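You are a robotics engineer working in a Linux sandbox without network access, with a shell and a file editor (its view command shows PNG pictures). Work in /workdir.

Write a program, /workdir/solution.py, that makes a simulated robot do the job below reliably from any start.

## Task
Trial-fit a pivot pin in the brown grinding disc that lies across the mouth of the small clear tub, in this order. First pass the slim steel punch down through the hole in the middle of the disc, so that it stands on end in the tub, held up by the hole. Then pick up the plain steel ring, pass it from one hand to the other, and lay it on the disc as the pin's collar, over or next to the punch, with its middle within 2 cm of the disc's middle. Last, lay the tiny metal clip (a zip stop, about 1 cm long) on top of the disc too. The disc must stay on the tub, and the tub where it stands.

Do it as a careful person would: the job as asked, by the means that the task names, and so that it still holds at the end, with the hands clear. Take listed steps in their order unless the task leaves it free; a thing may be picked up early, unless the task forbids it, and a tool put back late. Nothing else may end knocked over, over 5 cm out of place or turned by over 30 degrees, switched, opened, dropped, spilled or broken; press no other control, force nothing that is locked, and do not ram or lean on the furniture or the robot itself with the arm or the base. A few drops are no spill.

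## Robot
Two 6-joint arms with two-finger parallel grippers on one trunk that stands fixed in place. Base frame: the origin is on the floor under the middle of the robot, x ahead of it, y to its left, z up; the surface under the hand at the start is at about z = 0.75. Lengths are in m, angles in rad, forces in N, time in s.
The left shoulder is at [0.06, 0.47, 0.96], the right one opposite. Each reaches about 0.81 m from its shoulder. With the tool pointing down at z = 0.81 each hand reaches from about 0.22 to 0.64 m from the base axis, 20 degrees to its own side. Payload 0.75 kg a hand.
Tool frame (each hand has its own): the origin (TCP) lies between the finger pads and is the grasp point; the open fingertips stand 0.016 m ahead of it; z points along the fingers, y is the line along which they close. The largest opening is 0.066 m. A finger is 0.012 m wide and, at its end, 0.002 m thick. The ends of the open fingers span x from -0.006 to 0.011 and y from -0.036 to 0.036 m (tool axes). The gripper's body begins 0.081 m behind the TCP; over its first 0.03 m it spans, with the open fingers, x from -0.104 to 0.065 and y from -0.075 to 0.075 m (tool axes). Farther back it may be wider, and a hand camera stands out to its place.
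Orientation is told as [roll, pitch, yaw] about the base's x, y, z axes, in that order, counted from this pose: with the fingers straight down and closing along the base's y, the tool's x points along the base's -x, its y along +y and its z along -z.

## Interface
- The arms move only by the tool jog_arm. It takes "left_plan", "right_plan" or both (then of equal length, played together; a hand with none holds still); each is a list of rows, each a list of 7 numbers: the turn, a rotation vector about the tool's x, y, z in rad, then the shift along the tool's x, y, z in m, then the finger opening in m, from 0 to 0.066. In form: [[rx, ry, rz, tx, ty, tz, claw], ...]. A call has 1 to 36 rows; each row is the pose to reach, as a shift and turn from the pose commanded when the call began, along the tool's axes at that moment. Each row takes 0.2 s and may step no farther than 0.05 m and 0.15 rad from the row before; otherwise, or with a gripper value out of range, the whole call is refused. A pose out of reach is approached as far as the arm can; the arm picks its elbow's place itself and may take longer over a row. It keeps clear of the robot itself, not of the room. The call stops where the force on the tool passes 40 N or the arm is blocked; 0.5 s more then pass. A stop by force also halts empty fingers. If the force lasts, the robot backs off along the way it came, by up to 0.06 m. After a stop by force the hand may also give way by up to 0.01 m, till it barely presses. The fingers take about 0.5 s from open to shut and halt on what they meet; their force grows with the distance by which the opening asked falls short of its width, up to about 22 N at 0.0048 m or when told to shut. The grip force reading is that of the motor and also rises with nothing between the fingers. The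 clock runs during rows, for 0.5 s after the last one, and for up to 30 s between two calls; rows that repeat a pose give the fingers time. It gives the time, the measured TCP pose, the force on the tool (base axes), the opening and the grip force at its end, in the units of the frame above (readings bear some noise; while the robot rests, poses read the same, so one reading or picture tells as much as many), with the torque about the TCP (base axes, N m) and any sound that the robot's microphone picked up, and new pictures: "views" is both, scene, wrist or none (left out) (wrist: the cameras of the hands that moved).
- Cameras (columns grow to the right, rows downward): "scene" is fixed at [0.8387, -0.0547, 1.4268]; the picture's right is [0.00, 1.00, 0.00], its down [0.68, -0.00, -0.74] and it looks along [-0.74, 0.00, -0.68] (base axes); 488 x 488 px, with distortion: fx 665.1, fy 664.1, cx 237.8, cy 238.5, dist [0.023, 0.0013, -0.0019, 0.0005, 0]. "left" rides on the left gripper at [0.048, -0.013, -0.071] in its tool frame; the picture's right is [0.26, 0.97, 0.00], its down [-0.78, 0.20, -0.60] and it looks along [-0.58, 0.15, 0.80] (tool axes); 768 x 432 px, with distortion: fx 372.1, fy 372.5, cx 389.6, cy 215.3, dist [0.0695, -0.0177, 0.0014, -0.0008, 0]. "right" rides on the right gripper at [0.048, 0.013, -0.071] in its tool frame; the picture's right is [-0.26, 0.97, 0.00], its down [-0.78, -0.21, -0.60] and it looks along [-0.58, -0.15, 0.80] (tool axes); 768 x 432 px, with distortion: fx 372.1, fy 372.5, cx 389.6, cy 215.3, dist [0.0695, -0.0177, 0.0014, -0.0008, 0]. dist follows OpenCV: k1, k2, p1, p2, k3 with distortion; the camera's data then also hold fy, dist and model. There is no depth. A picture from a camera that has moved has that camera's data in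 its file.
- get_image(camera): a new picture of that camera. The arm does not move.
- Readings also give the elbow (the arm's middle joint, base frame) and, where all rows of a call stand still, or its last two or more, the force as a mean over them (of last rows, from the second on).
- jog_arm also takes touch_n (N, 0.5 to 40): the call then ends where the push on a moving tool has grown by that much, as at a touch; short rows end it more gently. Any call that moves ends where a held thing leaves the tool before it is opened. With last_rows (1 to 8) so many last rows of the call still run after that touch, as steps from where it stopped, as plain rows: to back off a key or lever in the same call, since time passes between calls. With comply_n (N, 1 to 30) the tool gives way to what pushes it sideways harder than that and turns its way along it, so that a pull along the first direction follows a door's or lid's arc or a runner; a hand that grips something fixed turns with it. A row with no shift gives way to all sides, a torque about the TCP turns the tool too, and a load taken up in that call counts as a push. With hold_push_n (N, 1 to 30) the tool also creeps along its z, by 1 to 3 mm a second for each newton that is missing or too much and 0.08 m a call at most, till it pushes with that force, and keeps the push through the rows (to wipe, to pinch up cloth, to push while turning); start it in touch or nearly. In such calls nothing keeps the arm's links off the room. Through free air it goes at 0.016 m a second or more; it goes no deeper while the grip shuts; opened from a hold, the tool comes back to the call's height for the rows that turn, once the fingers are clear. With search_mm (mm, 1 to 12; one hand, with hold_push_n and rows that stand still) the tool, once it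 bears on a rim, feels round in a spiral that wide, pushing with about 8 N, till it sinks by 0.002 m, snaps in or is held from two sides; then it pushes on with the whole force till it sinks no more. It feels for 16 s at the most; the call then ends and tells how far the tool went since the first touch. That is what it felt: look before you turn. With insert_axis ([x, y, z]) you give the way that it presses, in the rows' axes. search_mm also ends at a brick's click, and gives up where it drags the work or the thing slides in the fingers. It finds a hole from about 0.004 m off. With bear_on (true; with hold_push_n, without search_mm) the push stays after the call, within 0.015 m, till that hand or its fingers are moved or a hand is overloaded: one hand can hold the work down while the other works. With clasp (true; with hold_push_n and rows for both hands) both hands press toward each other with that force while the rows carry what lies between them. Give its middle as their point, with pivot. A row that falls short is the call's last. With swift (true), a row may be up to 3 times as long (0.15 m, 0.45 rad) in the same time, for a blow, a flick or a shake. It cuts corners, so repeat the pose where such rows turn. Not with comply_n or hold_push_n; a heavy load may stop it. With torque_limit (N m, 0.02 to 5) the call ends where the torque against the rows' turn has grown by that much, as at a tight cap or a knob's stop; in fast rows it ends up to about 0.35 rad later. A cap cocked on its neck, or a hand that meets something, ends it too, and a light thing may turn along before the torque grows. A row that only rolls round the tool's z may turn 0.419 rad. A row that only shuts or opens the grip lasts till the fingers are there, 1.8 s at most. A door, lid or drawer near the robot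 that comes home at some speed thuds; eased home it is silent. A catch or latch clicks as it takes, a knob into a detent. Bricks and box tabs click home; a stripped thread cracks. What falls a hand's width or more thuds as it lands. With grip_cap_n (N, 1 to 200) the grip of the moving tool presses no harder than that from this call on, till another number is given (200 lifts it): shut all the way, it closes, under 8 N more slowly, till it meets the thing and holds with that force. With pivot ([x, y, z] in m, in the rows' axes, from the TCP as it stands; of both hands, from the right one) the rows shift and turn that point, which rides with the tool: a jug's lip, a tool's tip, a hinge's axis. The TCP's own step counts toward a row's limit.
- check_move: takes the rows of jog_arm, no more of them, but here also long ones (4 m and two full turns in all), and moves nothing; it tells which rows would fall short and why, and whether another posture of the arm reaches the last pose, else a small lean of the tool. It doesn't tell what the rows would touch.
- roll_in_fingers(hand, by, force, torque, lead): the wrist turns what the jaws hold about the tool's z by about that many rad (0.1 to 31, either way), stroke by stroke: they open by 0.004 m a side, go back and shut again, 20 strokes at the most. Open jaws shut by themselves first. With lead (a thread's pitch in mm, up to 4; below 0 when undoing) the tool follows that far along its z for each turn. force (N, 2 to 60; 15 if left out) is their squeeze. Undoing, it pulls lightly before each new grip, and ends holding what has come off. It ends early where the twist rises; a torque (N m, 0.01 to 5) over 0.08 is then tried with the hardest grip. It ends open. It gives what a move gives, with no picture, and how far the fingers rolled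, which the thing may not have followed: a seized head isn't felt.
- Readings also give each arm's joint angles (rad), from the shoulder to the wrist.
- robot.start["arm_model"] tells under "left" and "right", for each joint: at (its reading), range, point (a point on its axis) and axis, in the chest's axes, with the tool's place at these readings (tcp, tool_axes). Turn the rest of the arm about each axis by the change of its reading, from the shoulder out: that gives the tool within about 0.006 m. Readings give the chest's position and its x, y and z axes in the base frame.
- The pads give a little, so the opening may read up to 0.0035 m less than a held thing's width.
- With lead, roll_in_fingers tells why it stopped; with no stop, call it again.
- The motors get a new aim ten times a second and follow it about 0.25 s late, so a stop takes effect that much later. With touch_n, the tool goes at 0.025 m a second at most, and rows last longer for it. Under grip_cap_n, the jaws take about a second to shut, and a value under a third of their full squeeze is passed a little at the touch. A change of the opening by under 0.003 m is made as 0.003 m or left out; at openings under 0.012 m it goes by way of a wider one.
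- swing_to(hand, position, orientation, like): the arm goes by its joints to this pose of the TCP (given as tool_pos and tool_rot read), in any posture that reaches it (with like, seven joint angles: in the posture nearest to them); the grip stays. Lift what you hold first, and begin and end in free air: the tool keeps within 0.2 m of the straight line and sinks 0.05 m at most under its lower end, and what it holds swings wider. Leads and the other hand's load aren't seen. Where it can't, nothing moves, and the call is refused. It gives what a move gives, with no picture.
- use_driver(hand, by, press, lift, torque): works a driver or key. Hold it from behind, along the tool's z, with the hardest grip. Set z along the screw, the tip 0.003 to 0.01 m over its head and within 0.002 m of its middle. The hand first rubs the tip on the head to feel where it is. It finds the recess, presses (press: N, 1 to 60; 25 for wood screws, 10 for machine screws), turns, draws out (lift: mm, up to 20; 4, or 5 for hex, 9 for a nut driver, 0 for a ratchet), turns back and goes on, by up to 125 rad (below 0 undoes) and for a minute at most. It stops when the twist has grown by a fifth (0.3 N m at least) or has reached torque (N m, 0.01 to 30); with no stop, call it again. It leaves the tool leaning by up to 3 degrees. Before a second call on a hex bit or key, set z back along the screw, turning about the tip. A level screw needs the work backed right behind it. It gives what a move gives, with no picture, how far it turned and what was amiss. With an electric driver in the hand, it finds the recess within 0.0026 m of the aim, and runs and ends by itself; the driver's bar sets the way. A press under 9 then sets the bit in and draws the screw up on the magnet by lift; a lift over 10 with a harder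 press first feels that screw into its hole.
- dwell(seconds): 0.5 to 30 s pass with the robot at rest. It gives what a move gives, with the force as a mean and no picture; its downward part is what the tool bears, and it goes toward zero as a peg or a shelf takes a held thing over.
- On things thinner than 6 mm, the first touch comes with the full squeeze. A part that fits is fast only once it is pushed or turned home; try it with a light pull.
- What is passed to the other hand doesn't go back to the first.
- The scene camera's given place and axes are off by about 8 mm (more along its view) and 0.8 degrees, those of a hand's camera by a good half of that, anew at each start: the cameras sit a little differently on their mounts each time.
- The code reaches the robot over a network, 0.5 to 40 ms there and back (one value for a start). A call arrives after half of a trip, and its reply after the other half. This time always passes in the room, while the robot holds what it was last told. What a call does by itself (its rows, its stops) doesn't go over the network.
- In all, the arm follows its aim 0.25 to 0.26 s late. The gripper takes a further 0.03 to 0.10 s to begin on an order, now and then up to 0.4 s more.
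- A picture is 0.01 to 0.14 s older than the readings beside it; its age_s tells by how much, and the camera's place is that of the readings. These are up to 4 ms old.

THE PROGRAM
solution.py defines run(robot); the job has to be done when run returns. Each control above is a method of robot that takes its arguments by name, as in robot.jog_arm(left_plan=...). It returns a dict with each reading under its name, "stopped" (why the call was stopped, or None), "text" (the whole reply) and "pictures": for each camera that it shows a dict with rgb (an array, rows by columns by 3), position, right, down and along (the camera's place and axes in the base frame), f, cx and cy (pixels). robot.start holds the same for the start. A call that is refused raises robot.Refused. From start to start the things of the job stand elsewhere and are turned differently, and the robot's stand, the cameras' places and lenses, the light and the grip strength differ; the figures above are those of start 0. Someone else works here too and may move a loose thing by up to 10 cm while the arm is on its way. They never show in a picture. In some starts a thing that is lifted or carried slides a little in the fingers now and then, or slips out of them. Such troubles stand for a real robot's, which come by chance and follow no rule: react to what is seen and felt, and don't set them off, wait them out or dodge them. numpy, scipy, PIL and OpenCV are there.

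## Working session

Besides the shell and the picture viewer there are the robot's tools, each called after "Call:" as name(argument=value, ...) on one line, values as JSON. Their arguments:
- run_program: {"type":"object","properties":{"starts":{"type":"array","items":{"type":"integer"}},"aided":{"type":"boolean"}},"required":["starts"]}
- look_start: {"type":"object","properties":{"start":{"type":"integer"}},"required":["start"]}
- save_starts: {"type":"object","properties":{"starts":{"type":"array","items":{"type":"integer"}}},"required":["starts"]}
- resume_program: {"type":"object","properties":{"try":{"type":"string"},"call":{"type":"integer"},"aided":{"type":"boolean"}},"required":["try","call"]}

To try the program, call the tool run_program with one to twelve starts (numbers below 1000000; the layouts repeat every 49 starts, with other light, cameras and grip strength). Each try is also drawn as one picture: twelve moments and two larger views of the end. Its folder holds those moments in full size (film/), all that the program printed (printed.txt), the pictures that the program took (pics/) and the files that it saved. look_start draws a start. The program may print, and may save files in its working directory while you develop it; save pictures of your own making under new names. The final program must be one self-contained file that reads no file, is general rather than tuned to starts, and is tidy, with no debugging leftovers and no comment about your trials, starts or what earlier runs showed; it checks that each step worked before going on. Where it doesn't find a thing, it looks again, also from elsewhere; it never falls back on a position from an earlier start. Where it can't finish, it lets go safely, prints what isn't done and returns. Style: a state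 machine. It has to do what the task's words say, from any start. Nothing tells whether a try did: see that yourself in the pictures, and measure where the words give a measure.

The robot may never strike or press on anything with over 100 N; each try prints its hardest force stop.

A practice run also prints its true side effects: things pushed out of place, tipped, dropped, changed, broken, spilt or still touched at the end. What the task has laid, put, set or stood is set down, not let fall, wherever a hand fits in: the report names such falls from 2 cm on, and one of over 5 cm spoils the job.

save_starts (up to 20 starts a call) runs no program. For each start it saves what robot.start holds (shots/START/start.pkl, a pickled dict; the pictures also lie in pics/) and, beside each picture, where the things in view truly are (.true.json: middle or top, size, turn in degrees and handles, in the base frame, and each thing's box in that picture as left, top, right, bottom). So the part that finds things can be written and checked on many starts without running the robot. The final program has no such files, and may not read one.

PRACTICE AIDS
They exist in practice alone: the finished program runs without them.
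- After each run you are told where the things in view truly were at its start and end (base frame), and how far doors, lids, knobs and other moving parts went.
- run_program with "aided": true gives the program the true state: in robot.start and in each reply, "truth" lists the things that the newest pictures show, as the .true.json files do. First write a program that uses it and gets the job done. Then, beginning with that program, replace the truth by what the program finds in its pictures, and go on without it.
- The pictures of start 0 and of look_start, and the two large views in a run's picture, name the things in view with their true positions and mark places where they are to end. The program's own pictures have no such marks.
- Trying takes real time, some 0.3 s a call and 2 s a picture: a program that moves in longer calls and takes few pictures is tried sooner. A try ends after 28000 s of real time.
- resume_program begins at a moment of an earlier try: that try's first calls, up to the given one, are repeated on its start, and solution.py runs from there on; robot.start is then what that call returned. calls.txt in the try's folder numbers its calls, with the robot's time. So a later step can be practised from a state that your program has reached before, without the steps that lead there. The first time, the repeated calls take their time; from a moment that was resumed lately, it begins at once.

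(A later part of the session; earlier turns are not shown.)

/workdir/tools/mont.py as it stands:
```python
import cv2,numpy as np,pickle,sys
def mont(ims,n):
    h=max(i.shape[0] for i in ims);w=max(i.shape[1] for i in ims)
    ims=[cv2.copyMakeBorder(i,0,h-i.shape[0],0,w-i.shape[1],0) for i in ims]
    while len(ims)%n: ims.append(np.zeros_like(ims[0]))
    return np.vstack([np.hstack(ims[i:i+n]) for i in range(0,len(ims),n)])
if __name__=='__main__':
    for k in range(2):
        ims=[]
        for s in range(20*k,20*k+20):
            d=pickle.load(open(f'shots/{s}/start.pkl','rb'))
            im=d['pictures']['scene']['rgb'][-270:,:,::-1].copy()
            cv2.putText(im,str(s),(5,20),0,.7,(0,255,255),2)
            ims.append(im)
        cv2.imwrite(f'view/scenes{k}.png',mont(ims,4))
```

```bash
cd /workdir && cat src/30_room.py src/40_eyes.py
```

```text
# --------------------------------------------------------------------------
# Keeping clear

def box_points(low, high, step):
    spans = [np.linspace(a, b, int(np.ceil((b - a) / step)) + 1) for a, b in zip(low, high)]
    points = np.stack(np.meshgrid(*spans), -1).reshape(-1, 3)
    return points[((points == low) | (points == high)).any(1)]


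HAND_BODY = np.vstack([box_points([-0.045, -0.075, -0.130], [0.065, 0.075, -0.097], 0.02),
                       box_points([-0.104, -0.040, -0.150], [-0.045, 0.040, -0.097], 0.02),
                       box_points([0.030, -0.030, -0.097], [0.065, 0.030, -0.078], 0.02),
                       box_points([-0.040, -0.040, -0.260], [0.040, 0.040, -0.130], 0.04)])


def finger_points(opening):
    """Points along the edges of both fingers, in the tip frame."""
    back = np.linspace(0, 0.09, 16)[:, None, None]
    ends = np.array([[0.005, 0.0, 0], [0.005, 0.002, 0], [-0.005, 0.0, 0], [-0.005, 0.002, 0]])
    slopes = np.array([[0.2, 0.1, -1], [0.2, 0.435, -1], [-0.36, 0.1, -1], [-0.36, 0.435, -1]])
    one = (ends + back * slopes).reshape(-1, 3) + opening / 2 * Y
    return np.vstack([one, one * [1, -1, 1]])


class Room:
    """What a hand must not run into: the table, the robot's own platform, the tub, the other hand."""

    def __init__(self, arms):
        self.arms = arms
        self.disc = np.array([0.45, 0.0, DISC_TOP])
        self.store_edge = STORE_SIDE
        self.top = DISC_TOP + BUSH_RISE  # of what stands in the middle of the disc
        self.chance = np.random.default_rng(0)

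    def other(self, arm):
        return self.arms[1 - self.arms.index(arm)]

    def nearest(self, point):
        return min(self.arms, key=lambda arm: apart(arm.shoulder, point))

    def from_middle(self, points):
        return np.hypot(np.maximum(apart(points, self.disc) - BUSH_RADIUS, 0),
                        np.maximum(points[:, 2] - self.top, 0))

    def distance(self, points):
        """From each point to the nearest fixed thing other than the table."""
        platform = np.hypot(*np.maximum(points[:, [0, 2]] - PLATFORM_EDGE, 0).T)
        tub = np.hypot(np.maximum(apart(points, self.disc) - TUB_RADIUS, 0), np.maximum(points[:, 2] - DISC_TOP, 0))
        return np.min([platform, tub, self.from_middle(points)], axis=0)

    def from_store(self, points):
        return np.maximum(points[:, 1] - self.store_edge, points[:, 2] - STORE_TOP).min()

    def crowding(self, tip, opening=None):
        """How tight it is for a hand at work; the fingers count only if their opening is given."""
        body, fingers = carry(tip, HAND_BODY), np.inf
        if opening is not None:
            measure = self.from_middle if tip[2, 3] > DISC_TOP - 0.01 else self.distance
            fingers = measure(carry(tip, finger_points(opening))).min()
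        free = min(self.distance(body).min(), body[:, 2].min() - TABLE)
        if fingers < 0.001 or free < 0.01:
            return np.inf
        return max(1 - fingers / 0.01, 0) + max(1 - free / 0.03, 0) + 30 * max(-self.from_store(body), 0)

    def leeway(self, arm, tip):
        """How far a hand in transit, with what it holds, is from everything, wherever the tub may be."""
        points = carry(tip, np.vstack([HAND_BODY, arm.front()]))
        between = cdist(points[::2], self.other(arm).hull()[::2]).min() - 0.015
        return min(self.distance(points).min(), between,
                   points[:, 2].min() - self.top + 0.03, self.from_store(points) + 0.03)

    def arch(self, arm, start, goal, bulge, margin):
        """Postures from one to another along a way that bulges so, or None if it leaves too little leeway."""
        ends = [min(margin, self.leeway(arm, arm.real.end(q)) - 0.004) for q in (start, goal)]
        knots, path = sweep(start, goal, 2 * np.linalg.norm(bulge)), []
        for part, q in zip(np.linspace(0, 1, len(knots) + 1)[1:], knots):
            tip = shifted(arm.real.end(q), bulge * np.sin(np.pi / 2 * min(1, 4 * part, 4 - 4 * part)))
            q = arm.real.solve(tip, q)
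            if not arm.within_limits(q, 0.1) or self.leeway(arm, tip) < np.interp(part, (0.3, 0.7), ends):
                return None
            path.append(q)
        return path

    def route(self, arm, goal, margin):
        """Postures that lead to the goal: straight, arching up or aside, or by way of the parking place."""
        bulges = [rise * Z for rise in (0, 0.015, 0.03, 0.05, 0.08)]
        bulges += [size * unit(0.7 * Z + 0.7 * arm.side * Y + self.chance.uniform(-1, 1, 3))
                   for size in np.linspace(0.03, 0.2, 60)]
        for knots in ([arm.q, goal], [arm.q, arm.parked, goal]):
            legs = [next(filter(None, (self.arch(arm, a, b, bulge, margin) for bulge in bulges)), None)
                    for a, b in zip(knots, knots[1:])]
            if all(legs):
                return sum(legs, [])
        raise Setback(f"there is no clear way for the {arm.name} arm")

    def travel(self, arm, goal, margin=0.025):
        """Takes the hand to a pose; the other one makes way unless it holds something."""
        q = arm.posture(goal)
        if q is None:
            raise Setback(f"the {arm.name} arm cannot reach that far")
        if not self.other(arm).held:
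            self.park(self.other(arm))
        arm.follow(self.route(arm, q, margin))

    def park(self, arm):
        if np.abs(arm.q - arm.parked).max() > 0.05:
            arm.follow(self.route(arm, arm.parked, 0.025))

    def withdraw(self, arm):
        """Takes the hand away from the other one and up into free air."""
        if np.linalg.norm(gap(arm.tip, self.other(arm).tip)[:3]) < 0.05:
            arm.glide(arm.tip @ pose(-0.05 * Z), 0.006, free=False)
        lacking = self.top + 0.02 - carry(arm.tip, arm.front())[:, 2].min()
        if lacking > 0:
            arm.glide(shifted(arm.tip, lacking * Z), 0.006, free=False)
        if arm.adrift:
            arm.anchor(arm.q)
        if not arm.held and arm.claw < WIDE_OPEN:
            arm.grip(WIDE_OPEN)

    def vantage(self, arm, target, away, slope, earlier=()):
        """A pose whose camera looks down on the target at about that slope, unlike the earlier views."""
        aim = inverse(arm.camera @ pose(axes=turn(0.1 * X)))
        in_the_way = target - self.other(arm).hull()
        options = []
        for azimuth, steeper in itertools.product(np.arange(0, 2 * np.pi, np.pi / 10), (0, 0.15, 0.3, -0.15)):
            sight = heading(azimuth) * np.cos(slope + steeper) - Z * np.sin(slope + steeper)
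            beside = np.linalg.norm(np.cross(in_the_way[in_the_way @ sight > 0.005], sight), axis=1)
            cost = (3 * abs(steeper) + 3 * max(1 - beside.min(initial=1) / 0.015, 0)
                    + sum(12 * max(sight @ unit(target - view.eye) - 0.75, 0) for view in earlier))
            for roll, farther in itertools.product(np.arange(0, 2 * np.pi, np.pi / 5), (0, 0.035, 0.07, 0.11)):
                axes = axes_along(sight, heading(azimuth + np.pi / 2)) @ turn(roll * Z)
                tip = pose(target - (away + farther) * sight, axes) @ aim
                way = np.linalg.norm(gap(arm.tip, tip) * [1, 1, 1, 0.2, 0.2, 0.2])
                options.append((cost + 15 * farther + way + self.chance.uniform(0, 0.3), tip))

        def surcharge(tip):
            strain = arm.strain(tip)
            clear = strain < 3 and min(self.leeway(arm, shifted(tip, up * Z)) for up in (0, 0.04)) > 0.022
            return strain if clear else np.inf

        tip = cheapest(options, surcharge)
        if tip is None:
            raise Setback(f"the {arm.name} hand finds no place to look from")
        return tip


# --------------------------------------------------------------------------
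# Looking

LOW, STEEP = 0.5, 1.0  # slopes of the line of sight
FAINT, CLEAR = 0.4, 0.55  # scores that are worth a closer look, and that settle the matter


class Eyes:
    """Finds the disc and the things, always in fresh pictures."""

    def __init__(self, robot, room):
        self.robot, self.room = robot, room
        self.scene_shift = np.zeros(3)
        self.last_seen = {}
        self.doubts = []  # places where a thing seemed to lie but was not found or not caught

    def look(self, arm, target, away, slope, earlier=()):
        if not self.room.other(arm).held:
            self.room.park(self.room.other(arm))
        self.room.travel(arm, self.room.vantage(arm, target, away, slope, earlier))
        return arm.look()

    def disc_from_afar(self):
        """Roughly where the scene camera sees the disc, or None."""
        scene = View(self.robot.get_image(camera="scene")["pictures"]["scene"])
        middle = spot_disc(scene, np.array([0.45, 0.0, 0.0]), 0.3)
        return None if middle is None else middle + self.scene_shift

    def locate_disc(self):
        """Finds the disc anew, with the scene camera or else from high above."""
        middle, views = self.disc_from_afar(), []
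        while middle is None:
            if len(views) == 4:
                raise Setback("the disc is not to be seen")
            views.append(self.look(self.room.arms[len(views) // 2], self.room.disc, 0.35, STEEP, views))
            middle = spot_disc(views[-1], self.room.disc, 0.3)
        self.room.disc = middle

    def mount_camera(self, arm):
        """Measures where the camera sits, by the fingers in its pictures."""
        views = [View(self.robot.start["pictures"][arm.name])]
        for aside in (0, 0.1, -0.1, 0.05):
            self.room.travel(arm, shifted(arm.real.end(arm.parked), aside * Y + abs(aside) * X))
            views.append(arm.look())
            camera = find_fingers(views)
            if camera is not None:
                arm.camera = camera
                return
        raise Setback(f"the {arm.name} camera does not show the fingers")

    def outlooks(self, arm, count):
        """Turns of the hand, with distances, that show the disc from postures unlike each other."""
        room, outlooks, postures = self.room, [], []
        for yaw, lean, roll, away in room.chance.uniform([-1.3, -0.3, -2.9, 0.16], [1.3, 1.35, 2.9, 0.22], (2500, 4)):
            axes = tool_axes(arm.outward(room.disc) + yaw, lean, roll)
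            tip = arm.facing(axes, room.disc, away)
            q = arm.posture(tip) if len(outlooks) < 100 and (tip @ arm.camera)[2, 2] < -0.6 else None
            if q is not None and q[2] > 1.0 and abs(q[3]) < 1.9 and room.leeway(arm, tip) > 0.05:
                outlooks.append((axes, away))
                postures.append(q * [3, 3, 2, 1, 1.5, 0.6])
        if len(outlooks) < count:
            raise Setback(f"the disc is too far from the {arm.name} arm")
        postures = np.array(postures)
        chosen = [np.linalg.norm(postures - postures.mean(0), axis=1).argmin()]
        while len(chosen) < count:
            chosen.append(cdist(postures, postures[chosen]).min(1).argmax())
        return [outlooks[i] for i in chosen[:1] + sorted(chosen[1:], key=lambda i: postures[i, 5])]

    def calibrate_arms(self):
        """Looks at the disc from many postures and fits the arms' links to what was seen."""
        room, sightings, guess = self.room, [], self.room.disc
        for arm in room.arms:
            arm.real = Chain(arm.design)
        for arm in room.arms:
            for axes, away in self.outlooks(arm, 7):
                tip = arm.facing(axes, room.disc, away)
                if arm.posture(tip) is None:
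                    continue
                room.travel(arm, tip)
                view = arm.look()
                frame = find_disc(view, room.disc, tilt=0.1)
                if frame is not None:
                    sightings.append((arm, view.q, inverse(view.pose) @ frame))
                    room.disc = calibrate(room.arms, sightings, guess)
            room.park(arm)
        for arm in room.arms:
            misses = [np.linalg.norm((arm.real.end(q) @ arm.camera @ seen)[:3, 3] - room.disc)
                      for looker, q, seen in sightings if looker is arm]
            if len(misses) < 4 or max(misses) > 0.003:
                raise Setback(f"the {arm.name} arm's sightings of the disc do not agree")
        middle = self.disc_from_afar()
        if middle is not None:
            if apart(middle, guess) > 0.008:
                raise Setback("the tub has been moved")
            self.scene_shift += room.disc - middle

    def study_disc(self, arm, slope, rise=0.0):
        """Two views of the disc from different sides, made to agree on where it is."""
        room, views = self.room, []
        for _ in range(6):
            view = self.look(arm, room.disc + rise * Z, 0.17, slope, views)
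            frame = find_disc(view, room.disc)
            if frame is None:
                middle = self.disc_from_afar()
                if middle is not None and apart(middle, room.disc) > 0.015:
                    room.disc = middle
                continue
            if not views or np.linalg.norm(frame[:3, 3] - room.disc) > 0.007:
                room.disc, views = frame[:3, 3], []
            view.pose = shifted(view.pose, room.disc - frame[:3, 3])
            views.append(view.read())
            if len(views) == 2:
                return views
        raise Setback("the disc is not to be seen well")

    def punch_head(self, views):
        """Where the top of the standing punch is from the disc's middle, by low views, or None."""
        upright = pose(self.room.disc + PUNCH_PROUD * Z, axes_along(X, -Z))
        frame, score = HEAD.refine(views, upright, [0.001, 0.01, 0.01, 0, 0.22, 0.22], 4000, trust=0.02)
        return frame[:3, 3] - self.room.disc if score > 0.3 else None

    def on_disc(self, shape, views):
        """The frame of a thing that lies on the disc, by steep views, or None."""
        disc = self.room.disc
        if shape is RING:
            level = pose(disc + (BUSH_RISE + RING_WIRE) * Z)
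            frame, score = RING.refine([view.read() for view in views], level,
                                       [0.035, 0.035, 0.0015, 0.15, 0.15, 0], 8000, trust=0.01)
            return frame if score > 0.3 else None
        found = [frame for view in views for frame, _ in shape.candidates(view, disc, 0.005, 2)]
        frame, score = max((shape.refine(views, frame, [0.002, 0.002, 0.001, 0, 0, 0.1], 300) for frame in found),
                           key=lambda fit: fit[1])
        return frame if score > CLEAR and apart(frame[:3, 3], disc) < DISC_RADIUS else None

    def on_table(self, view):
        """Prepares a view for finding things on the table, and notes if the tub has been moved."""
        room = self.room
        frame = find_disc(view, room.disc)
        if frame is not None and apart(frame[:3, 3], room.disc) > 0.007:
            room.disc = frame[:3, 3]
        rim = room.disc + TUB_RADIUS * heading(np.arange(0, 2 * np.pi, 0.3))
        view.mask(np.vstack([rim, (rim - room.disc) * 0.85 + [*room.disc[:2], TABLE]]))
        view.mask(box_points([0.0, -0.7, TABLE], [PLATFORM_EDGE[0], 0.7, PLATFORM_EDGE[1]], 0.04))
        return view

    def confirm(self, shape, near):
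        """The frame of a thing that lies on the table about there, by two close looks, or None."""
        arm, near, views = self.room.nearest(near), np.r_[near[:2], TABLE], []
        for _ in range(2):
            views.append(self.on_table(self.look(arm, near, 0.17, STEEP - 0.1, views)))
        best, least = None, CLEAR
        for found in [frame for view in views for frame, _ in shape.candidates(view, near, 0.02, 1)]:
            for frame in (found, found @ pose(axes=turn(np.pi * Z))):
                fits = [shape.refine([view], frame, [0.005, 0.005, 0, 0, 0, 0.1], 600) for view in views]
                score = np.mean([fit[1] for fit in fits])
                if score > least:
                    best, least = max(fits, key=lambda fit: fit[1])[0], score
        return best

    def search(self, shape, side):
        """Looks over the table until the thing is found: where it was last seen, then on that side, then all over."""
        room = self.room
        cells = level_grid(np.array([0.5, 0.0, TABLE]), 0.5, 0.02)
        reach = np.min([apart(cells, arm.shoulder) for arm in room.arms], axis=0)
        chances = np.where((cells[..., 1] - room.disc[1]) * side > 0, 1.0, 0.1)
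        chances *= np.where(np.abs(cells[..., 1]) < 0.37, 1, 0.2) * np.where(reach < 0.68, 1, 0.3)
        if shape in self.last_seen:
            chances += 30 * np.exp(-(apart(cells, self.last_seen[shape]) / 0.1) ** 2)
            if apart(self.last_seen[shape], room.disc) < TUB_RADIUS + 0.03:
                frame = self.on_disc(shape, self.study_disc(room.nearest(room.disc), STEEP))
                if frame is not None:
                    return frame
        chances *= (cells[..., 0] > 0.23) & (reach < 0.75) & (apart(cells, room.disc) > TUB_RADIUS)
        views = []
        for _ in range(20):
            target = cells.reshape(-1, 3)[(blur(chances, 3) * (chances > 0)).argmax()]
            views.append(self.on_table(self.look(room.nearest(target), target, 0.26, STEEP, views[-1:])))
            for frame, score in shape.candidates(views[-1], target, 0.16, 4):
                doubted = sum(apart(frame[:3, 3], place) < 0.015 for place in self.doubts)
                if score > FAINT + 0.2 * doubted and frame[0, 3] > 0.21:
                    found = self.confirm(shape, frame[:3, 3])
                    if found is not None:
                        self.last_seen[shape] = found[:3, 3]
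                        return found
                    self.doubts.append(frame[:3, 3])
            shown = views[-1].sees(cells[..., None, :] + 0.015 * heading(np.arange(4) * np.pi / 2)) == 1
            near = (np.linalg.norm(cells - views[-1].eye, axis=-1) < 0.36) & (apart(cells, target) < 0.18)
            chances *= np.where(shown & near, 0.1, np.where(apart(cells, target) < 0.05, 0.7, 1))
        self.doubts.clear()
        raise Setback(f"the {shape.name} is not to be found")
```

```bash
cd /workdir && cat src/50_job.py src/dev.py
```

```text
# --------------------------------------------------------------------------
# Grips

def low_grasp(point, height, yaw, lean):
    """The tip pose that has a finger corner on the surface and a point that high above it well within the pads."""
    slant = abs(lean)
    behind = height * np.tan(slant + (0.2 if lean > 0 else 0.35))
    ahead = min(height / max(np.tan(slant), 1e-6), 0.0098 / np.cos(slant) + height * np.tan(0.27 - slant))
    forward = heading(yaw) * (1 if lean > 0 else -1)
    corner = point - height * Z - (ahead - behind) / 2 * forward
    end = pose(corner + 0.0049 * (np.cos(slant) * forward + np.sin(slant) * Z), tool_axes(yaw, lean))
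    return end @ pose(-PAD_AHEAD * Z)


def grasps(shape, frame):
    """Ways to take a lying thing, as (cost, tip pose, opening before the grip)."""
    middle, along, leans = frame[:3, 3], bearing(frame[:3, 0]), np.radians(np.arange(-36, 41, 4))
    if shape is PUNCH:
        # Held under its head with the fingers slanting toward its tip, it can be stood upright.
        neck = carry(frame, (0.007 - PUNCH_LENGTH / 2) * X)
        for lean, skew in itertools.product(np.radians([12, 16, 20, 25, 30]), (0, -0.2, 0.2)):
            yield 3 * abs(skew) + abs(lean - 0.38), low_grasp(neck, shape.height, along + np.pi + skew, -lean), 0.024
        for lean, way in itertools.product(leans, (0, np.pi)):
            yield 4 + abs(lean), low_grasp(middle, shape.height, along + way, lean), 0.024
    elif shape is RING:
        for lean, yaw in itertools.product(leans, np.arange(0, 2 * np.pi, np.pi / 10)):
            for opening in (0.038, 0.03):
                yield 2 * abs(lean) + 50 * (0.038 - opening), low_grasp(middle, shape.height, yaw, lean), opening
    else:
        for lean, quarter in itertools.product(leans, range(4)):
            tip = low_grasp(middle, 0.0018, along + quarter * np.pi / 2, lean)
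            for opening in (0.022, 0.016):
                yield 2 * abs(lean) + quarter % 2 + 80 * (0.022 - opening), tip, opening


def levelled(arm, axis):
    """The hand's present axes, turned the short way until an axis of what it holds points down."""
    now = arm.tip[:3, :3] @ arm.hold[:3, :3] @ axis
    across = np.cross(now, -Z)
    return turn(across * np.arccos(np.clip(-now[2], -1, 1)) / max(np.linalg.norm(across), 1e-9)) @ arm.tip[:3, :3]


def resting(arm, axes, place):
    """The tip pose, turned as given, that has the held thing over a place and nothing lower than it."""
    middle, lowest = axes @ arm.hold[:3, 3], (arm.front() @ axes[2]).min() - 0.002
    return pose(place - [middle[0], middle[1], lowest], axes)


# --------------------------------------------------------------------------
# The job

HOVER = 0.07  # above the table, before and after a grip
MOST_STATES = 48


class Job:
    """The state machine. Each state is a method that returns the next state."""

    def __init__(self, robot):
        readings = dict(robot.start)
        self.robot = robot
        self.arms = [Arm(robot, readings, name) for name in ("left", "right")]
        self.room = Room(self.arms)
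        self.eyes = Eyes(robot, self.room)
        self.calibrated = False
        self.receiver = None  # the hand that the ring was passed to
        self.head = self.ring = np.zeros(3)  # from the disc's middle
        self.undone = [PUNCH, RING, CLIP]
        self.tries_in_hand = 0

    def run(self):
        state = self.prepare
        for _ in range(MOST_STATES):
            state = self.step(state)
            if state is None:
                break
        else:
            for state in (self.recover, self.put_down) * 2 + (self.recover, self.finish):
                if self.holder or state != self.put_down:
                    self.step(state)
        print("not done: " + ", ".join(shape.name for shape in self.undone) if self.undone else "all done")

    def step(self, state):
        print(state.__name__.replace("_", " "))
        try:
            return state()
        except (Setback, self.robot.Refused) as trouble:
            print("setback:", trouble)
            return self.recover

    @property
    def holder(self):
        return next((arm for arm in self.arms if arm.held), None)

    # States

    def prepare(self):
        for arm in self.arms:
            arm.anchor(arm.parked)
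        for arm in self.arms:
            self.eyes.mount_camera(arm)
        self.eyes.locate_disc()
        self.room.store_edge = self.room.disc[1] + STORE_SIDE
        self.eyes.calibrate_arms()
        self.calibrated = True
        return self.fetch_punch

    def fetch_punch(self):
        self.fetch(PUNCH, self.arms, side=1)
        return self.fit_punch if self.punch_goal() is not None else self.put_down

    def fit_punch(self):
        arm = self.holder
        goal = self.line_up(self.punch_goal, (0.056, 0.049), [0.012, 0.006, 0.012, 0, 0.35, 0.06])
        if arm.lower(shifted(goal, 0.034 * Z), 0.003) > 0.005:
            raise Setback("the punch has missed the hole")
        arm.settle(shifted(goal, 0.032 * Z), 0.003)
        if arm.lower(goal, 0.003) > 0.008:
            raise Setback("the punch does not go down")
        self.room.top = DISC_TOP + PUNCH_PROUD
        self.release(0.045 * Z - 0.02 * goal[:3, 2])
        return self.inspect

    def fetch_ring(self):
        self.fetch(RING, [self.receiver] if self.receiver else self.arms, side=1)
        return self.lay_ring if self.receiver else self.pass_ring

    def pass_ring(self):
        giver = self.holder
        taker = self.room.other(giver)
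        offer, grip = self.meeting(giver, taker)
        self.room.travel(giver, offer)
        ring, views = giver.tip @ giver.hold, []
        self.room.travel(taker, shifted(ring @ grip, 0.06 * ring[:3, 2]), 0.015)
        for back, aside in ((0.06, 0.025), (0.03, -0.015)):
            taker.glide(shifted(ring @ grip @ pose(aside * X), back * ring[:3, 2]))
            views.append(taker.look().read())
        giver.check_grip()
        ring, score = RING.refine(views, ring, [0.007, 0.006, 0.006, 0.05, 0.4, 0], 6000, trust=0.06)
        if score < 0.15:
            raise Setback("the ring does not show in the hand")
        taker.grip(0.04)
        taker.settle(shifted(ring @ grip, 0.012 * ring[:3, 2]), 0.006)
        taker.settle(ring @ grip, 0.003)
        taker.relax()
        giver.relax()
        taker.grip(0, 6)
        if not taker.fits(RING):
            raise Setback("the other hand has not caught the ring")
        taker.held, taker.hold, self.receiver = RING, inverse(taker.tip) @ ring @ pose(axes=turn(np.pi * X)), taker
        taker.hold[1, 3] = 0
        giver.let_go()
        giver.glide(shifted(giver.tip, -0.05 * ring[:3, 2]), 0.006)
        giver.grip(WIDE_OPEN)
        taker.check_grip()
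        self.tries_in_hand = 0
        return self.lay_ring

    def lay_ring(self):
        arm = self.holder
        goal = self.line_up(self.ring_goal, (0.028, 0.009), [0.007, 0.007, 0.007, 0.35, 0.35, 0])
        if arm.lower(goal, 0.002) > 0.006:
            raise Setback("the ring does not go down")
        self.release(0.04 * Z)
        return self.inspect

    def fetch_clip(self):
        self.fetch(CLIP, self.arms, side=-1)
        return self.lay_clip

    def lay_clip(self):
        arm, room = self.holder, self.room
        goal, disc = self.clip_goal(), room.disc
        room.travel(arm, arm.facing(goal[:3, :3], disc, 0.17))
        frame = find_disc(arm.look(), disc)
        if frame is None or apart(frame[:3, 3], disc) > 0.007:
            self.eyes.locate_disc()
            raise Setback("the disc is not where it was")
        room.disc = frame[:3, 3]
        goal = shifted(goal, room.disc - disc)
        room.travel(arm, shifted(goal, 0.04 * Z), 0.015)
        arm.settle(shifted(goal, 0.008 * Z), 0.005)
        arm.check_grip()
        arm.lower(goal, 0.002)
        self.release(0.04 * Z, 0.008)
        return self.inspect

    def inspect(self):
        """Sees what is on the disc as it should be, and goes on with the first thing that is not."""
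        arm, eyes = self.room.nearest(self.room.disc), self.eyes
        self.undone = [PUNCH, RING, CLIP]
        head = eyes.punch_head(eyes.study_disc(arm, LOW, 0.01))
        if head is None:
            return self.fetch_punch
        self.head, self.room.top = head, DISC_TOP + PUNCH_PROUD
        self.undone.remove(PUNCH)
        if not self.receiver:
            return self.fetch_ring
        views = eyes.study_disc(arm, STEEP + 0.1)
        ring = eyes.on_disc(RING, views)
        if ring is None or apart(ring[:3, 3], self.room.disc) > 0.018:
            return self.fetch_ring
        self.ring = ring[:3, 3] - self.room.disc
        self.undone.remove(RING)
        if CLIP not in eyes.last_seen or eyes.on_disc(CLIP, views) is None:
            return self.fetch_clip
        self.undone.remove(CLIP)
        return self.finish

    def recover(self):
        """Gets both hands clear, then goes on with what is still well held or takes stock."""
        for arm in self.arms:
            if arm.held:
                arm.grip(0, 3)
                if arm.opening < 0.001:
                    self.eyes.last_seen[arm.held], arm.held = arm.tip[:3, 3], None
            if not arm.held and arm.claw == 0:
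                arm.let_go()
        for arm in sorted(self.arms, key=lambda arm: arm is self.holder):
            self.room.withdraw(arm)
        arm = self.holder
        if arm is None:
            return self.inspect if self.calibrated else self.prepare
        self.tries_in_hand += 1
        if not arm.fits(arm.held) or self.tries_in_hand > 1:
            return self.put_down
        return {PUNCH: self.fit_punch, RING: self.lay_ring if self.receiver else self.pass_ring,
                CLIP: self.lay_clip}[arm.held]

    def put_down(self):
        """Lays what is held on a free place of the table, so that it can be taken better."""
        arm, room = self.holder, self.room
        middle = np.r_[(arm.shoulder + 0.47 * heading(arm.outward(room.disc) + 0.33 * arm.side))[:2], TABLE]
        view = self.eyes.on_table(self.eyes.look(arm, middle, 0.22, STEEP))
        others = [frame[:3, 3] for shape in self.undone if shape is not arm.held
                  for frame, score in shape.candidates(view, middle, 0.12, 2) if score > FAINT]
        flat = levelled(arm, Z)
        options = []
        for place in level_grid(middle, 0.08, 0.02).reshape(-1, 3):
            free = min([room.distance(place[None])[0]] + [apart(place, other) for other in others])
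            for yaw in np.arange(0, 2 * np.pi, np.pi / 8):
                tip = resting(arm, turn(yaw * Z) @ flat, place)
                along = (tip @ arm.hold)[:3, 0] @ heading(arm.outward(place))
                options.append((5 * apart(place, middle) + 60 * max(0.07 - free, 0)
                                + 2 * abs(along) * (arm.held is PUNCH), tip))
        goal = cheapest(options, lambda tip: arm.strain(tip, shifted(tip, HOVER * Z)) + room.crowding(tip, 0.03))
        if goal is None:
            raise Setback("there is no free place on the table")
        room.travel(arm, shifted(goal, (HOVER + 0.01) * Z))
        for height in (0.05, 0.04, 0.03, 0.02, 0.01, 0.0):
            if arm.lower(shifted(goal, height * Z), 0.004) > 0.005:
                break
        arm.relax()
        self.release(HOVER * Z)
        return self.inspect

    def finish(self):
        for arm in self.arms:
            self.room.park(arm)

    # Steps that the states share

    def fetch(self, shape, arms, side):
        """Finds a thing, makes sure from just above it that it still lies there, and picks it up."""
        room, eyes, unsure = self.room, self.eyes, None
        for _ in range(5):
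            frame = eyes.search(shape, side)
            arm, tip, opening = self.best_grasp(shape, frame, arms)
            room.travel(arm, shifted(tip, HOVER * Z))
            view, disc = arm.look(), room.disc
            if frame[2, 3] < DISC_TOP - 0.01:
                eyes.on_table(view)
            seen, score = shape.refine([view.read(frame[:3, 3])], frame, [0.006, 0.006, 0, 0, 0, 0.1], 1500, 0.03)
            if score > FAINT and room.disc is disc:
                tip, frame = shifted(tip, seen[:3, 3] - frame[:3, 3]), seen
                break
            if unsure is not None and apart(unsure, frame[:3, 3]) < 0.005:
                break
            unsure = frame[:3, 3]
        else:
            raise Setback(f"the {shape.name} does not stay in view")
        eyes.doubts.append(frame[:3, 3])
        arm.grip(opening)
        arm.settle(shifted(tip, 0.009 * Z), 0.008)
        for depth in (0.0025, 0.005):
            if arm.lower(shifted(tip, -depth * Z), 0.002) > 0.0012:
                break
        if arm.tip[2, 3] > tip[2, 3] + 0.0055:
            raise Setback("the fingers have come down on something")
        arm.relax()
        arm.grip(0, 6)
        if not arm.fits(shape):
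            raise Setback(f"the fingers have not caught the {shape.name}: they read {arm.opening:.4f} m")
        along = tip[:3, 0] if tip[:3, 0] @ frame[:3, 0] > 0 else -tip[:3, 0]  # the fingers square it up
        arm.held, arm.hold = shape, inverse(arm.tip) @ pose(frame[:3, 3], axes_along(-Z, along))
        arm.hold[1, 3] = 0
        eyes.doubts.clear()
        self.tries_in_hand = 0
        room.withdraw(arm)
        arm.check_grip()

    def best_grasp(self, shape, frame, arms):
        def surcharge(choice):
            arm, tip, opening = choice
            return arm.strain(tip, shifted(tip, HOVER * Z)) + self.room.crowding(tip, opening)

        choice = cheapest([(cost, (arm, tip, opening)) for cost, tip, opening in grasps(shape, frame)
                           for arm in arms], surcharge)
        if choice is None:
            raise Setback(f"no hand can get at the {shape.name}")
        return choice

    def release(self, retreat, widen=0.014):
        arm = self.holder
        self.eyes.last_seen[arm.held] = arm.tip[:3, 3]
        arm.let_go(widen)
        arm.glide(shifted(arm.tip, retreat), 0.005, free=False)
        self.room.withdraw(arm)

    def line_up(self, plan, heights, spread):
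        """Brings the held thing close over its place, corrected by what the other hand sees. Returns the goal."""
        arm, room, (hover, close) = self.holder, self.room, heights
        for _ in range(3):
            goal = plan()
            if goal is None:
                break
            room.travel(arm, shifted(goal, (hover + 0.015) * Z), 0.02)
            arm.settle(shifted(goal, hover * Z), 0.005, within=0.002)
            views = self.eyes.study_disc(room.other(arm), LOW, 0.03)
            arm.check_grip()
            frame, score = arm.held.refine(views, arm.tip @ arm.hold, spread, 8000, trust=0.04)
            if score < 0.15:
                raise Setback(f"the {arm.held.name} does not show in the hand")
            arm.hold = inverse(arm.tip) @ frame
            if arm.held is RING:
                head = self.eyes.punch_head(views)
                self.head = self.head if head is None else head
            goal = plan(turns=[0.0])
            if goal is not None and np.linalg.norm(gap(arm.tip, shifted(goal, hover * Z)) * [1, 1, 1, .06, .06, .06]) < 0.018:
                arm.settle(shifted(goal, hover * Z), 0.005)
                arm.settle(shifted(goal, close * Z), 0.003)
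                return goal
        raise Setback(f"the {arm.held.name} cannot be lined up as it is held")

    def punch_goal(self, turns=np.arange(-np.pi, np.pi, 0.1)):
        """The pose that holds the punch upright in the hole, its tip just above the tub's floor, or None."""
        arm, options = self.holder, []
        middle = self.room.disc + (PUNCH_PROUD + 0.005 - PUNCH_LENGTH / 2) * Z
        for yaw in turns:
            axes = turn(yaw * Z) @ levelled(arm, X)
            tip = pose(middle - axes @ arm.hold[:3, 3], axes)
            lacking = self.room.disc[2] + 0.005 - carry(tip, finger_points(0.022))[:, 2].min()
            if lacking < 0.01:
                options.append((0.05 * abs(yaw), shifted(tip, max(lacking, 0) * Z)))
        return cheapest(options, lambda tip: arm.strain(tip, shifted(tip, 0.07 * Z)) + self.room.crowding(tip))

    def ring_goal(self, turns=np.arange(-np.pi, np.pi, 0.2)):
        """The pose that holds the ring about level round the punch's head, just above the bush, or None."""
        arm, options = self.holder, []
        place = self.room.disc + [*self.head[:2], BUSH_RISE + 0.001]
        outward = np.cross(heading(arm.outward(place)), Z)
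        for yaw, lean in itertools.product(turns, (0, 0.1, 0.2, 0.3, 0.45)):
            axes = turn(lean * outward) @ turn(yaw * Z) @ levelled(arm, Z)
            options.append((0.05 * abs(yaw) + 5 * lean, resting(arm, axes, place)))
        return cheapest(options, lambda tip: arm.strain(tip, shifted(tip, 0.045 * Z)) + self.room.crowding(tip))

    def clip_goal(self):
        """The pose that holds the clip just above the disc, clear of the ring and the punch."""
        arm, room, options = self.holder, self.room, []
        flat, outward = levelled(arm, Z), np.cross(heading(arm.outward(room.disc)), Z)
        angles = np.arange(-np.pi, np.pi, np.pi / 6)
        for where, yaw, lean in itertools.product(heading(angles), angles, (0, 0.15, 0.3)):
            tip = resting(arm, turn(lean * outward) @ turn(yaw * Z) @ flat, room.disc + 0.029 * where + 0.001 * Z)
            options.append((2 * lean + 0.05 * abs(yaw) + 40 * (0.02 + where @ self.ring), tip))
        goal = cheapest(options, lambda tip: room.crowding(tip, arm.opening + 0.008) + arm.strain(
            tip, shifted(tip, 0.04 * Z), arm.facing(tip[:3, :3], room.disc, 0.17)))
        if goal is None:
            raise Setback("the clip cannot be laid as it is held")
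        return goal

    def meeting(self, giver, taker):
        """Where the ring is offered, and the taker's tip pose in the ring's frame.

        The hands meet face to face with their fingers crossed, low, and where the taker could
        pick the ring up again. The taker comes at the slant with which it will reach over the disc.
        """
        room = self.room
        lean = cheapest([(2 * lean, lean) for lean in np.radians(np.arange(0, 40, 4))],
                        lambda lean: taker.strain(pose(room.disc, tool_axes(taker.outward(room.disc), lean))))
        if lean is None:
            raise Setback(f"the {taker.name} hand cannot reach the disc")
        options = []
        for x, y, z, yaw, pitch, roll in room.chance.uniform([0.28, -0.2, 0.87, -0.9, -0.4, -np.pi],
                                                             [0.55, 0.2, 0.95, 0.9, 0.4, np.pi], (1500, 6)):
            ring = pose([x, y, z], tool_axes(yaw - giver.side * np.pi / 2, np.pi / 2 + pitch, roll))
            cost = (10 * (z - 0.87) + 10 * max(0.1 - apart([x, y], room.disc), 0)
                    + 10 * max(apart([x, y], taker.shoulder) - 0.6, 0))
            for way in (1, -1):
                grip = pose(axes=turn(np.pi * X) @ turn(way * np.pi / 2 * Z) @ turn(-lean * Y)) @ pose(0.007 * Z)
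                options.append((cost, (ring @ inverse(giver.hold), grip)))

        def surcharge(choice):
            offer, grip = choice
            ring = offer @ giver.hold
            tips = [ring @ grip, shifted(ring @ grip @ pose(0.025 * X), 0.06 * ring[:3, 2])]
            points = np.vstack([carry(tip, np.vstack([HAND_BODY, finger_points(0.04)])) for tip in tips + [offer]])
            if min(room.distance(points).min(), points[:, 2].min() - TABLE) < 0.025:
                return np.inf
            return giver.strain(offer) + taker.strain(*tips)

        choice = cheapest(options, surcharge)
        if choice is None:
            raise Setback("the hands find no place to meet")
        return choice


def run(robot):
    Job(robot).run()


import pickle as _pickle, traceback as _tb, time as _time, sys as _sys, builtins as _bi
np.set_printoptions(suppress=True, linewidth=200, precision=2)
def mm(v): return np.round(np.asarray(v) * 1e3, 1)
def twist_text(t): return f'{mm(t[:3])} {np.round(np.degrees(t[3:]), 1)}'
TRUE = {'punch': 'steel punch', 'head of the punch': 'steel punch', 'ring': 'steel ring', 'clip': 'zip stop'}
class Recorder:
    def __init__(s, robot):
        s._r = robot; s.start = robot.start; s.Refused = robot.Refused; s.log = []; s.truth = {}; s.marks = []; s.t = 0
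        s._truth(robot.start); s.f = open('trace.txt', 'w'); s.last_truth = {}
    def _truth(s, r):
        if r.get('truth'):
            s.last_truth = {t['name']: t for t in r['truth']}
            for n, t in s.last_truth.items():
                old = s.truth.get(n)
                if old and n in ('steel punch', 'steel ring', 'zip stop', 'grinding disc', 'small lidded tub') and hasattr(s, 'f') and np.linalg.norm(np.subtract(old['centre'], t['centre'])) > 0.0015 and t['centre'][2] < .807:
                    s.say('TRUTH', n, old['centre'], '->', t['centre'], t.get('yaw'), t.get('tilt'))
            s.truth.update(s.last_truth)
    def say(s, *a): _bi.print(f'{len(s.log):3d} {s.t:5.0f}', *a, file=s.f, flush=True)
    def __getattr__(s, name):
        def call(**kw):
            try: r = getattr(s._r, name)(**kw)
            except s.Refused as e:
                s.log.append((name, kw, str(e))); raise
            s.log.append((name, kw, r)); s.t = r.get('time', s.t); s._truth(r)
            return r
        return call
    def save(s): _pickle.dump(dict(start=s.start, log=s.log, marks=s.marks), open('log.pkl', 'wb'))
REC = None
def print(*a):
    REC.say('==', *a)
    if 'setback' in a[0] or 'done' in a[0]: _bi.print(f'[{len(REC.log)}]', *a)
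def _callers():
    f, out = _sys._getframe(2), []
    while f:
        n = f.f_code.co_name
        if n == 'step': break
        if n[0] not in '<_' and n != 'look': out.append(n)
        f = f.f_back
    return out[::-1]
_look = Arm.look
def _marked_look(self):
    v = _look(self)
    REC.marks.append(dict(call=len(REC.log) - 1, arm=self.name, pose=v.pose, tip=self.tip, q=v.q, opening=v.opening, hold=self.hold,
                          truth=dict(REC.last_truth), tag='/'.join(_callers())))
    return v
Arm.look = _marked_look
_refine = Shape.refine
def _traced_refine(self, views, frame, spread, count, trust=0.0):
    f, s = _refine(self, views, frame, spread, count, trust)
    c = _callers()
    if 'candidates' not in c and (c[-1] != 'confirm' or s > .3):
        t = REC.truth.get(TRUE[self.name])
        REC.say(' ', c[-1], self.name, '%.2f' % s, 'at', mm(f[:3, 3]), 'moved', twist_text(gap(np.eye(4), inverse(frame) @ f)), '' if t is None else f"err {mm(f[:3, 3] - t['centre'])}")
    return f, s
Shape.refine = _traced_refine
_cand = Shape.candidates
def _traced_cand(self, view, middle, half, count):
    r = _cand(self, view, middle, half, count); t = REC.truth.get(TRUE[self.name])
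    if _callers()[-1] in ('search', 'put_down'):
        REC.say('  cands', self.name, mm(middle[:2]), [f"{s:.2f}{'*' if t and apart(f[:3, 3], t['centre']) < .012 else ''}" for f, s in r])
    return r
Shape.candidates = _traced_cand
_find_disc = find_disc
def find_disc(view, near, tilt=0.02):
    f = _find_disc(view, near, tilt); c = _callers()[-1]
    if c != 'on_table' and (c != 'calibrate_arms' or f is None) or (c == 'on_table' and f is not None and apart(f[:3, 3], near) > .005):
        t = REC.truth.get('grinding disc')
        REC.say('  disc', c, view.arm.name, None if f is None else (mm(f[:3, 3] - near), '' if t is None else mm(f[:3, 3] - np.r_[t['centre'][:2], DISC_TOP])), 'slope %.2f' % np.arcsin(-unit(near - view.eye)[2]))
    return f
_settle, _lower, _grip, _best = Arm.settle, Arm.lower, Arm.grip, Job.best_grasp
def _traced_settle(self, goal, *a, **k):
    _settle(self, goal, *a, **k); REC.say('  settle', self.name, twist_text(gap(goal, self.tip)), 'q', self.q)
def _traced_lower(self, goal, *a, **k):
    r = _lower(self, goal, *a, **k); REC.say('  lower', self.name, twist_text(gap(goal, self.tip)), self.readings[self.name + '_wrist_force']); return r
def _traced_grip(self, width, *a, **k):
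    before = self.tip; _grip(self, width, *a, **k)
    if width == 0: REC.say('  shut', self.name, mm(self.opening), 'tip', mm(self.tip[:3, 3]), 'drift', mm(gap(before, self.tip)[:3]))
def _traced_best(self, shape, frame, arms):
    arm, tip, o = _best(self, shape, frame, arms); REC.say('  grasp', arm.name, 'z', tip[:3, 2], 'x', tip[:3, 0], 'open', o, 'strain %.2f crowd %.2f' % (arm.strain(tip), self.room.crowding(tip, o))); return arm, tip, o
Arm.settle, Arm.lower, Arm.grip, Job.best_grasp = _traced_settle, _traced_lower, _traced_grip, _traced_best
def run(robot):
    global REC
    REC = Recorder(robot); t0 = _time.process_time()
    try: Job(REC).run()
    except Exception: _tb.print_exc(); REC.say(_tb.format_exc())
    finally:
        _bi.print('calls', len(REC.log), 'looks', len(REC.marks), 'time', REC.t, 'cpu %.0f' % (_time.process_time() - t0)); REC.save()
```

```bash
cd /workdir && cat tools/mk.sh && cat tools/mock.py && cat tools/ld.py && cat tools/vw.py && ls runs | tail -20
```

```text
#!/bin/bash
# mk.sh dev|final
cd /workdir; if [ "$1" = final ]; then cat src/[0-9]*.py > solution.py; else cat src/[0-9]*.py src/dev.py > solution.py; fi; python3 -c "import ast;ast.parse(open('solution.py').read())"; wc -l solution.py
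"""Kinematic dry run of the planners, perception stubbed. usage: mock.py starts..."""
exec(open('/workdir/tools/ld.py').read())
import json,glob,traceback
def truth(n):
    T={}
    for f in glob.glob(f'/workdir/shots/{n}/**/*.true.json',recursive=True):
        j=json.load(open(f))
        for t in (j if isinstance(j,list) else j.get('things',[])): T.setdefault(t['name'],t)
    return T
class Mock:
    class Refused(Exception): pass
    def __init__(s,n,jitter):
        s.start=pickle.load(open(f'/workdir/shots/{n}/start.pkl','rb')); s.r={k:v for k,v in s.start.items()}; s.time=0; s.calls=0; s.looks=0
        T=truth(n); s.disc=np.r_[T['grinding disc']['centre'][:2],DISC_TOP]
        s.things={sh:pose(np.r_[T[nm]['centre'][:2],TABLE+sh.height],turn(np.radians(T[nm]['yaw']+180)*Z)) for sh,nm in((PUNCH,'steel punch'),(RING,'steel ring'),(CLIP,'zip stop'))}
        rng=np.random.default_rng(n+1000*jitter)
        if jitter:
            for sh in s.things:
                while 1:
                    f=shifted(s.things[sh],rng.uniform(.03,.1)*heading(rng.uniform(0,6.3))); f[:3,:3]=turn(rng.uniform(0,6.3)*Z)
                    if apart(f[:3,3],s.disc)>(.1 if sh is PUNCH else .075) and f[0,3]>.26 and f[1,3]>s.disc[1]-.3 and min(apart(f[:3,3],[.06,y]) for y in(.47,-.47))<.7: break
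                s.things[sh]=f
        s.on=set(); s.minlee=1
    def put(s,arm,q):
        e=arm.motor.end(q); s.r[arm.name+'_joint angles']=np.insert(q,2,0); s.r[arm.name+'_tool_pos']=e[:3,3]; s.r[arm.name+'_tool_rot']=Rotation.from_matrix(e[:3,:3]@TOOL_DOWN).as_euler('xyz')
    def swing_to(s,hand,position,orientation,like):
        s.put(s.job.arms[hand=='right'],np.delete(like,2)); return dict(s.r,stopped=None)
    def jog_arm(s,**k):
        (n,rows),=k.items(); arm=s.job.arms[n=='right_plan']; s.time+=.5+.2*len(rows); s.calls+=1
        assert len(rows)<=36
        p=np.zeros(6)
        for r in rows:
            assert np.linalg.norm(np.array(r[3:6])-p[3:])<.05 and np.linalg.norm(turn_of(turn(r[:3])@turn(p[:3]).T))<.15,(r,p); p=np.array(r[:6])
        sl=arm.slack(arm.q); q=arm.q; q=np.clip(q,arm.command+sl[0],arm.command+sl[1]); sl=arm.slack(q); q=np.clip(q,arm.command+sl[0],arm.command+sl[1]); arm.slack_bias*=0
        s.put(arm,q); w=rows[-1][6]
        if w==0: w={PUNCH:.0068,RING:.0212,CLIP:.004}[s.cur]
        s.r[arm.name+'_opening']=w
        return dict(s.r,stopped=None)
    def get_image(s,camera): s.looks+=1; return dict(s.r,stopped=None)
def install(M):
    Shape.refine=lambda self,views,frame,*a,**k:(frame,1.)
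    View.read=lambda self,*a:self
    Shape.candidates=lambda self,view,middle,half,count:[(f,1.) for sh,f in M.things.items() if sh is self and apart(f[:3,3],middle)<half*1.1+.01 and view.sees(f[:3,3])>0]
    globals()['find_fingers']=lambda views:views[-1].arm.camera
    globals()['find_disc']=lambda view,near,tilt=0:pose(M.disc)
    Eyes.disc_from_afar=lambda self:M.disc.copy()
    Eyes.punch_head=lambda self,views:np.array([.003,.003,.0165]) if PUNCH in M.on else None
    Eyes.on_disc=lambda self,sh,views:pose(M.disc) if sh in M.on else None
_fetch,_release,_best=Job.fetch,Job.release,Job.best_grasp
def fetch(self,shape,*a,**k): self.robot.cur=shape; _fetch(self,shape,*a,**k)
def release(self,*a):
    M=self.robot; arm=self.holder; f=arm.tip@arm.hold
    if apart(f[:3,3],M.disc)<.04: M.on.add(arm.held)
    else: M.things[arm.held]=pose(np.r_[f[:2,3],TABLE+arm.held.height],turn(bearing(f[:3,0])*Z))
    M.out.append(f'{arm.name[0]}:{arm.strain(arm.tip):.1f}'); _release(self,*a)
def best(self,shape,frame,arms):
    arm,tip,o=_best(self,shape,frame,arms); self.robot.out.append(f'[{shape.name} {arm.name[0]} lean {np.degrees(np.arccos(-tip[2,2])):.0f} s{arm.strain(tip):.1f} c{self.room.crowding(tip,o):.1f}]'); return arm,tip,o
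Job.fetch,Job.release,Job.best_grasp=fetch,release,best
import builtins
for a in sys.argv[1:]:
    n,j=(list(map(int,a.split(':')))+[0])[:2]; M=Mock(n,j); install(M); M.out=[]; t0=time.time()
    def print(*a):
        if 'setback' in a[0] or 'done' in a[0] or 'put' in a[0]: M.out.append(' '.join(map(str,a)))
    try: M.job=Job(M); M.job.run()
    except Exception: traceback.print_exc()
    builtins.print(a,' '.join(M.out)[:330],f'| t {M.time:.0f} calls {M.calls} looks {M.looks} cpu {time.time()-t0:.0f}',flush=True)
import pickle,sys,os,time,glob
sys.path.insert(0,'/workdir/tools')
from mont import mont
for f in sorted(os.listdir('/workdir/src')):
    if f[:2].isdigit(): exec(compile(open('/workdir/src/'+f).read(),'/workdir/src/'+f,'exec'))
np.set_printoptions(suppress=True,linewidth=200,precision=2)
def mm(v): return np.round(np.asarray(v)*1e3,1)
def load(d,want=''):
    L=pickle.load(open(d+'/log.pkl','rb')); out=[]
    for m in L['marks']:
        if want not in m['tag']: continue
        pic=L['log'][m['call']][2]['pictures'][m['arm']]
        v=View(pic,m['pose']); v.raw=pic['rgb']; v.tag=m['tag'].strip(); v.tip=m['tip']; v.opening=m['opening']; v.truth=m['truth']; v.name=m['arm']; v.call=m['call']+1; v.mark=m
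        v.mask_fingers(v.tip,v.opening); out.append(v)
    return out
def crop(v,P,half,zoom,marks=(),gain=1.):
    c=np.int32(np.round(v.project(P))); im=cv2.copyMakeBorder(v.raw[...,::-1],half+300,half+300,half+300,half+300,0); c=np.clip(c,-250,[1000,700])
    im=im[c[1]+300:c[1]+300+2*half,c[0]+300:c[0]+300+2*half]; im=cv2.resize(np.uint8(np.clip(im*gain,0,255)),None,fx=zoom,fy=zoom,interpolation=cv2.INTER_CUBIC)
    for pts,col in marks:
        for u in v.project(pts): cv2.circle(im,tuple(np.int32(np.round(((u-c+half+.5)*zoom-.5)*16))),16,col,-1,cv2.LINE_AA,4)
    return im
def label(im,t): cv2.putText(im,t,(2,12),0,.42,(0,0,255),1); return im
def register(v):
    """shift the view so that the disc is at its true place"""
    D=np.r_[v.truth['grinding disc']['centre'][:2],DISC_TOP]; f=find_disc(v,D)
    if f is not None: v.pose=shifted(v.pose,D-f[:3,3])
    return D
# vw.py DIR ncols scale call... : pictures of these looks -> view/m.png
exec(open('/workdir/tools/ld.py').read())
ims=[];n=int(sys.argv[1]);sc=float(sys.argv[2]);cache={}
for a in sys.argv[3:]:
    if '/' in a: L=pickle.load(open(a+'/log.pkl','rb')); continue
    for cam,p in L['log'][int(a)-1][2]['pictures'].items():
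        im=cv2.resize(p['rgb'][...,::-1].copy(),(int(768*sc),int(432*sc)),interpolation=cv2.INTER_AREA); cv2.putText(im,a+cam,(4,14),0,.5,(0,0,255),1); ims.append(im)
cv2.imwrite('/workdir/view/m.png',mont(ims,n))
004_start1
004_start2
005_start1
006_start3
006_start4
006_start5
006_start6
006_start7
007_start0
008_start0
008_start30
009_start0
010_start2
010_start23
010_start30
010_start5
011_start0
011_start1
011_start13
011_start9
```

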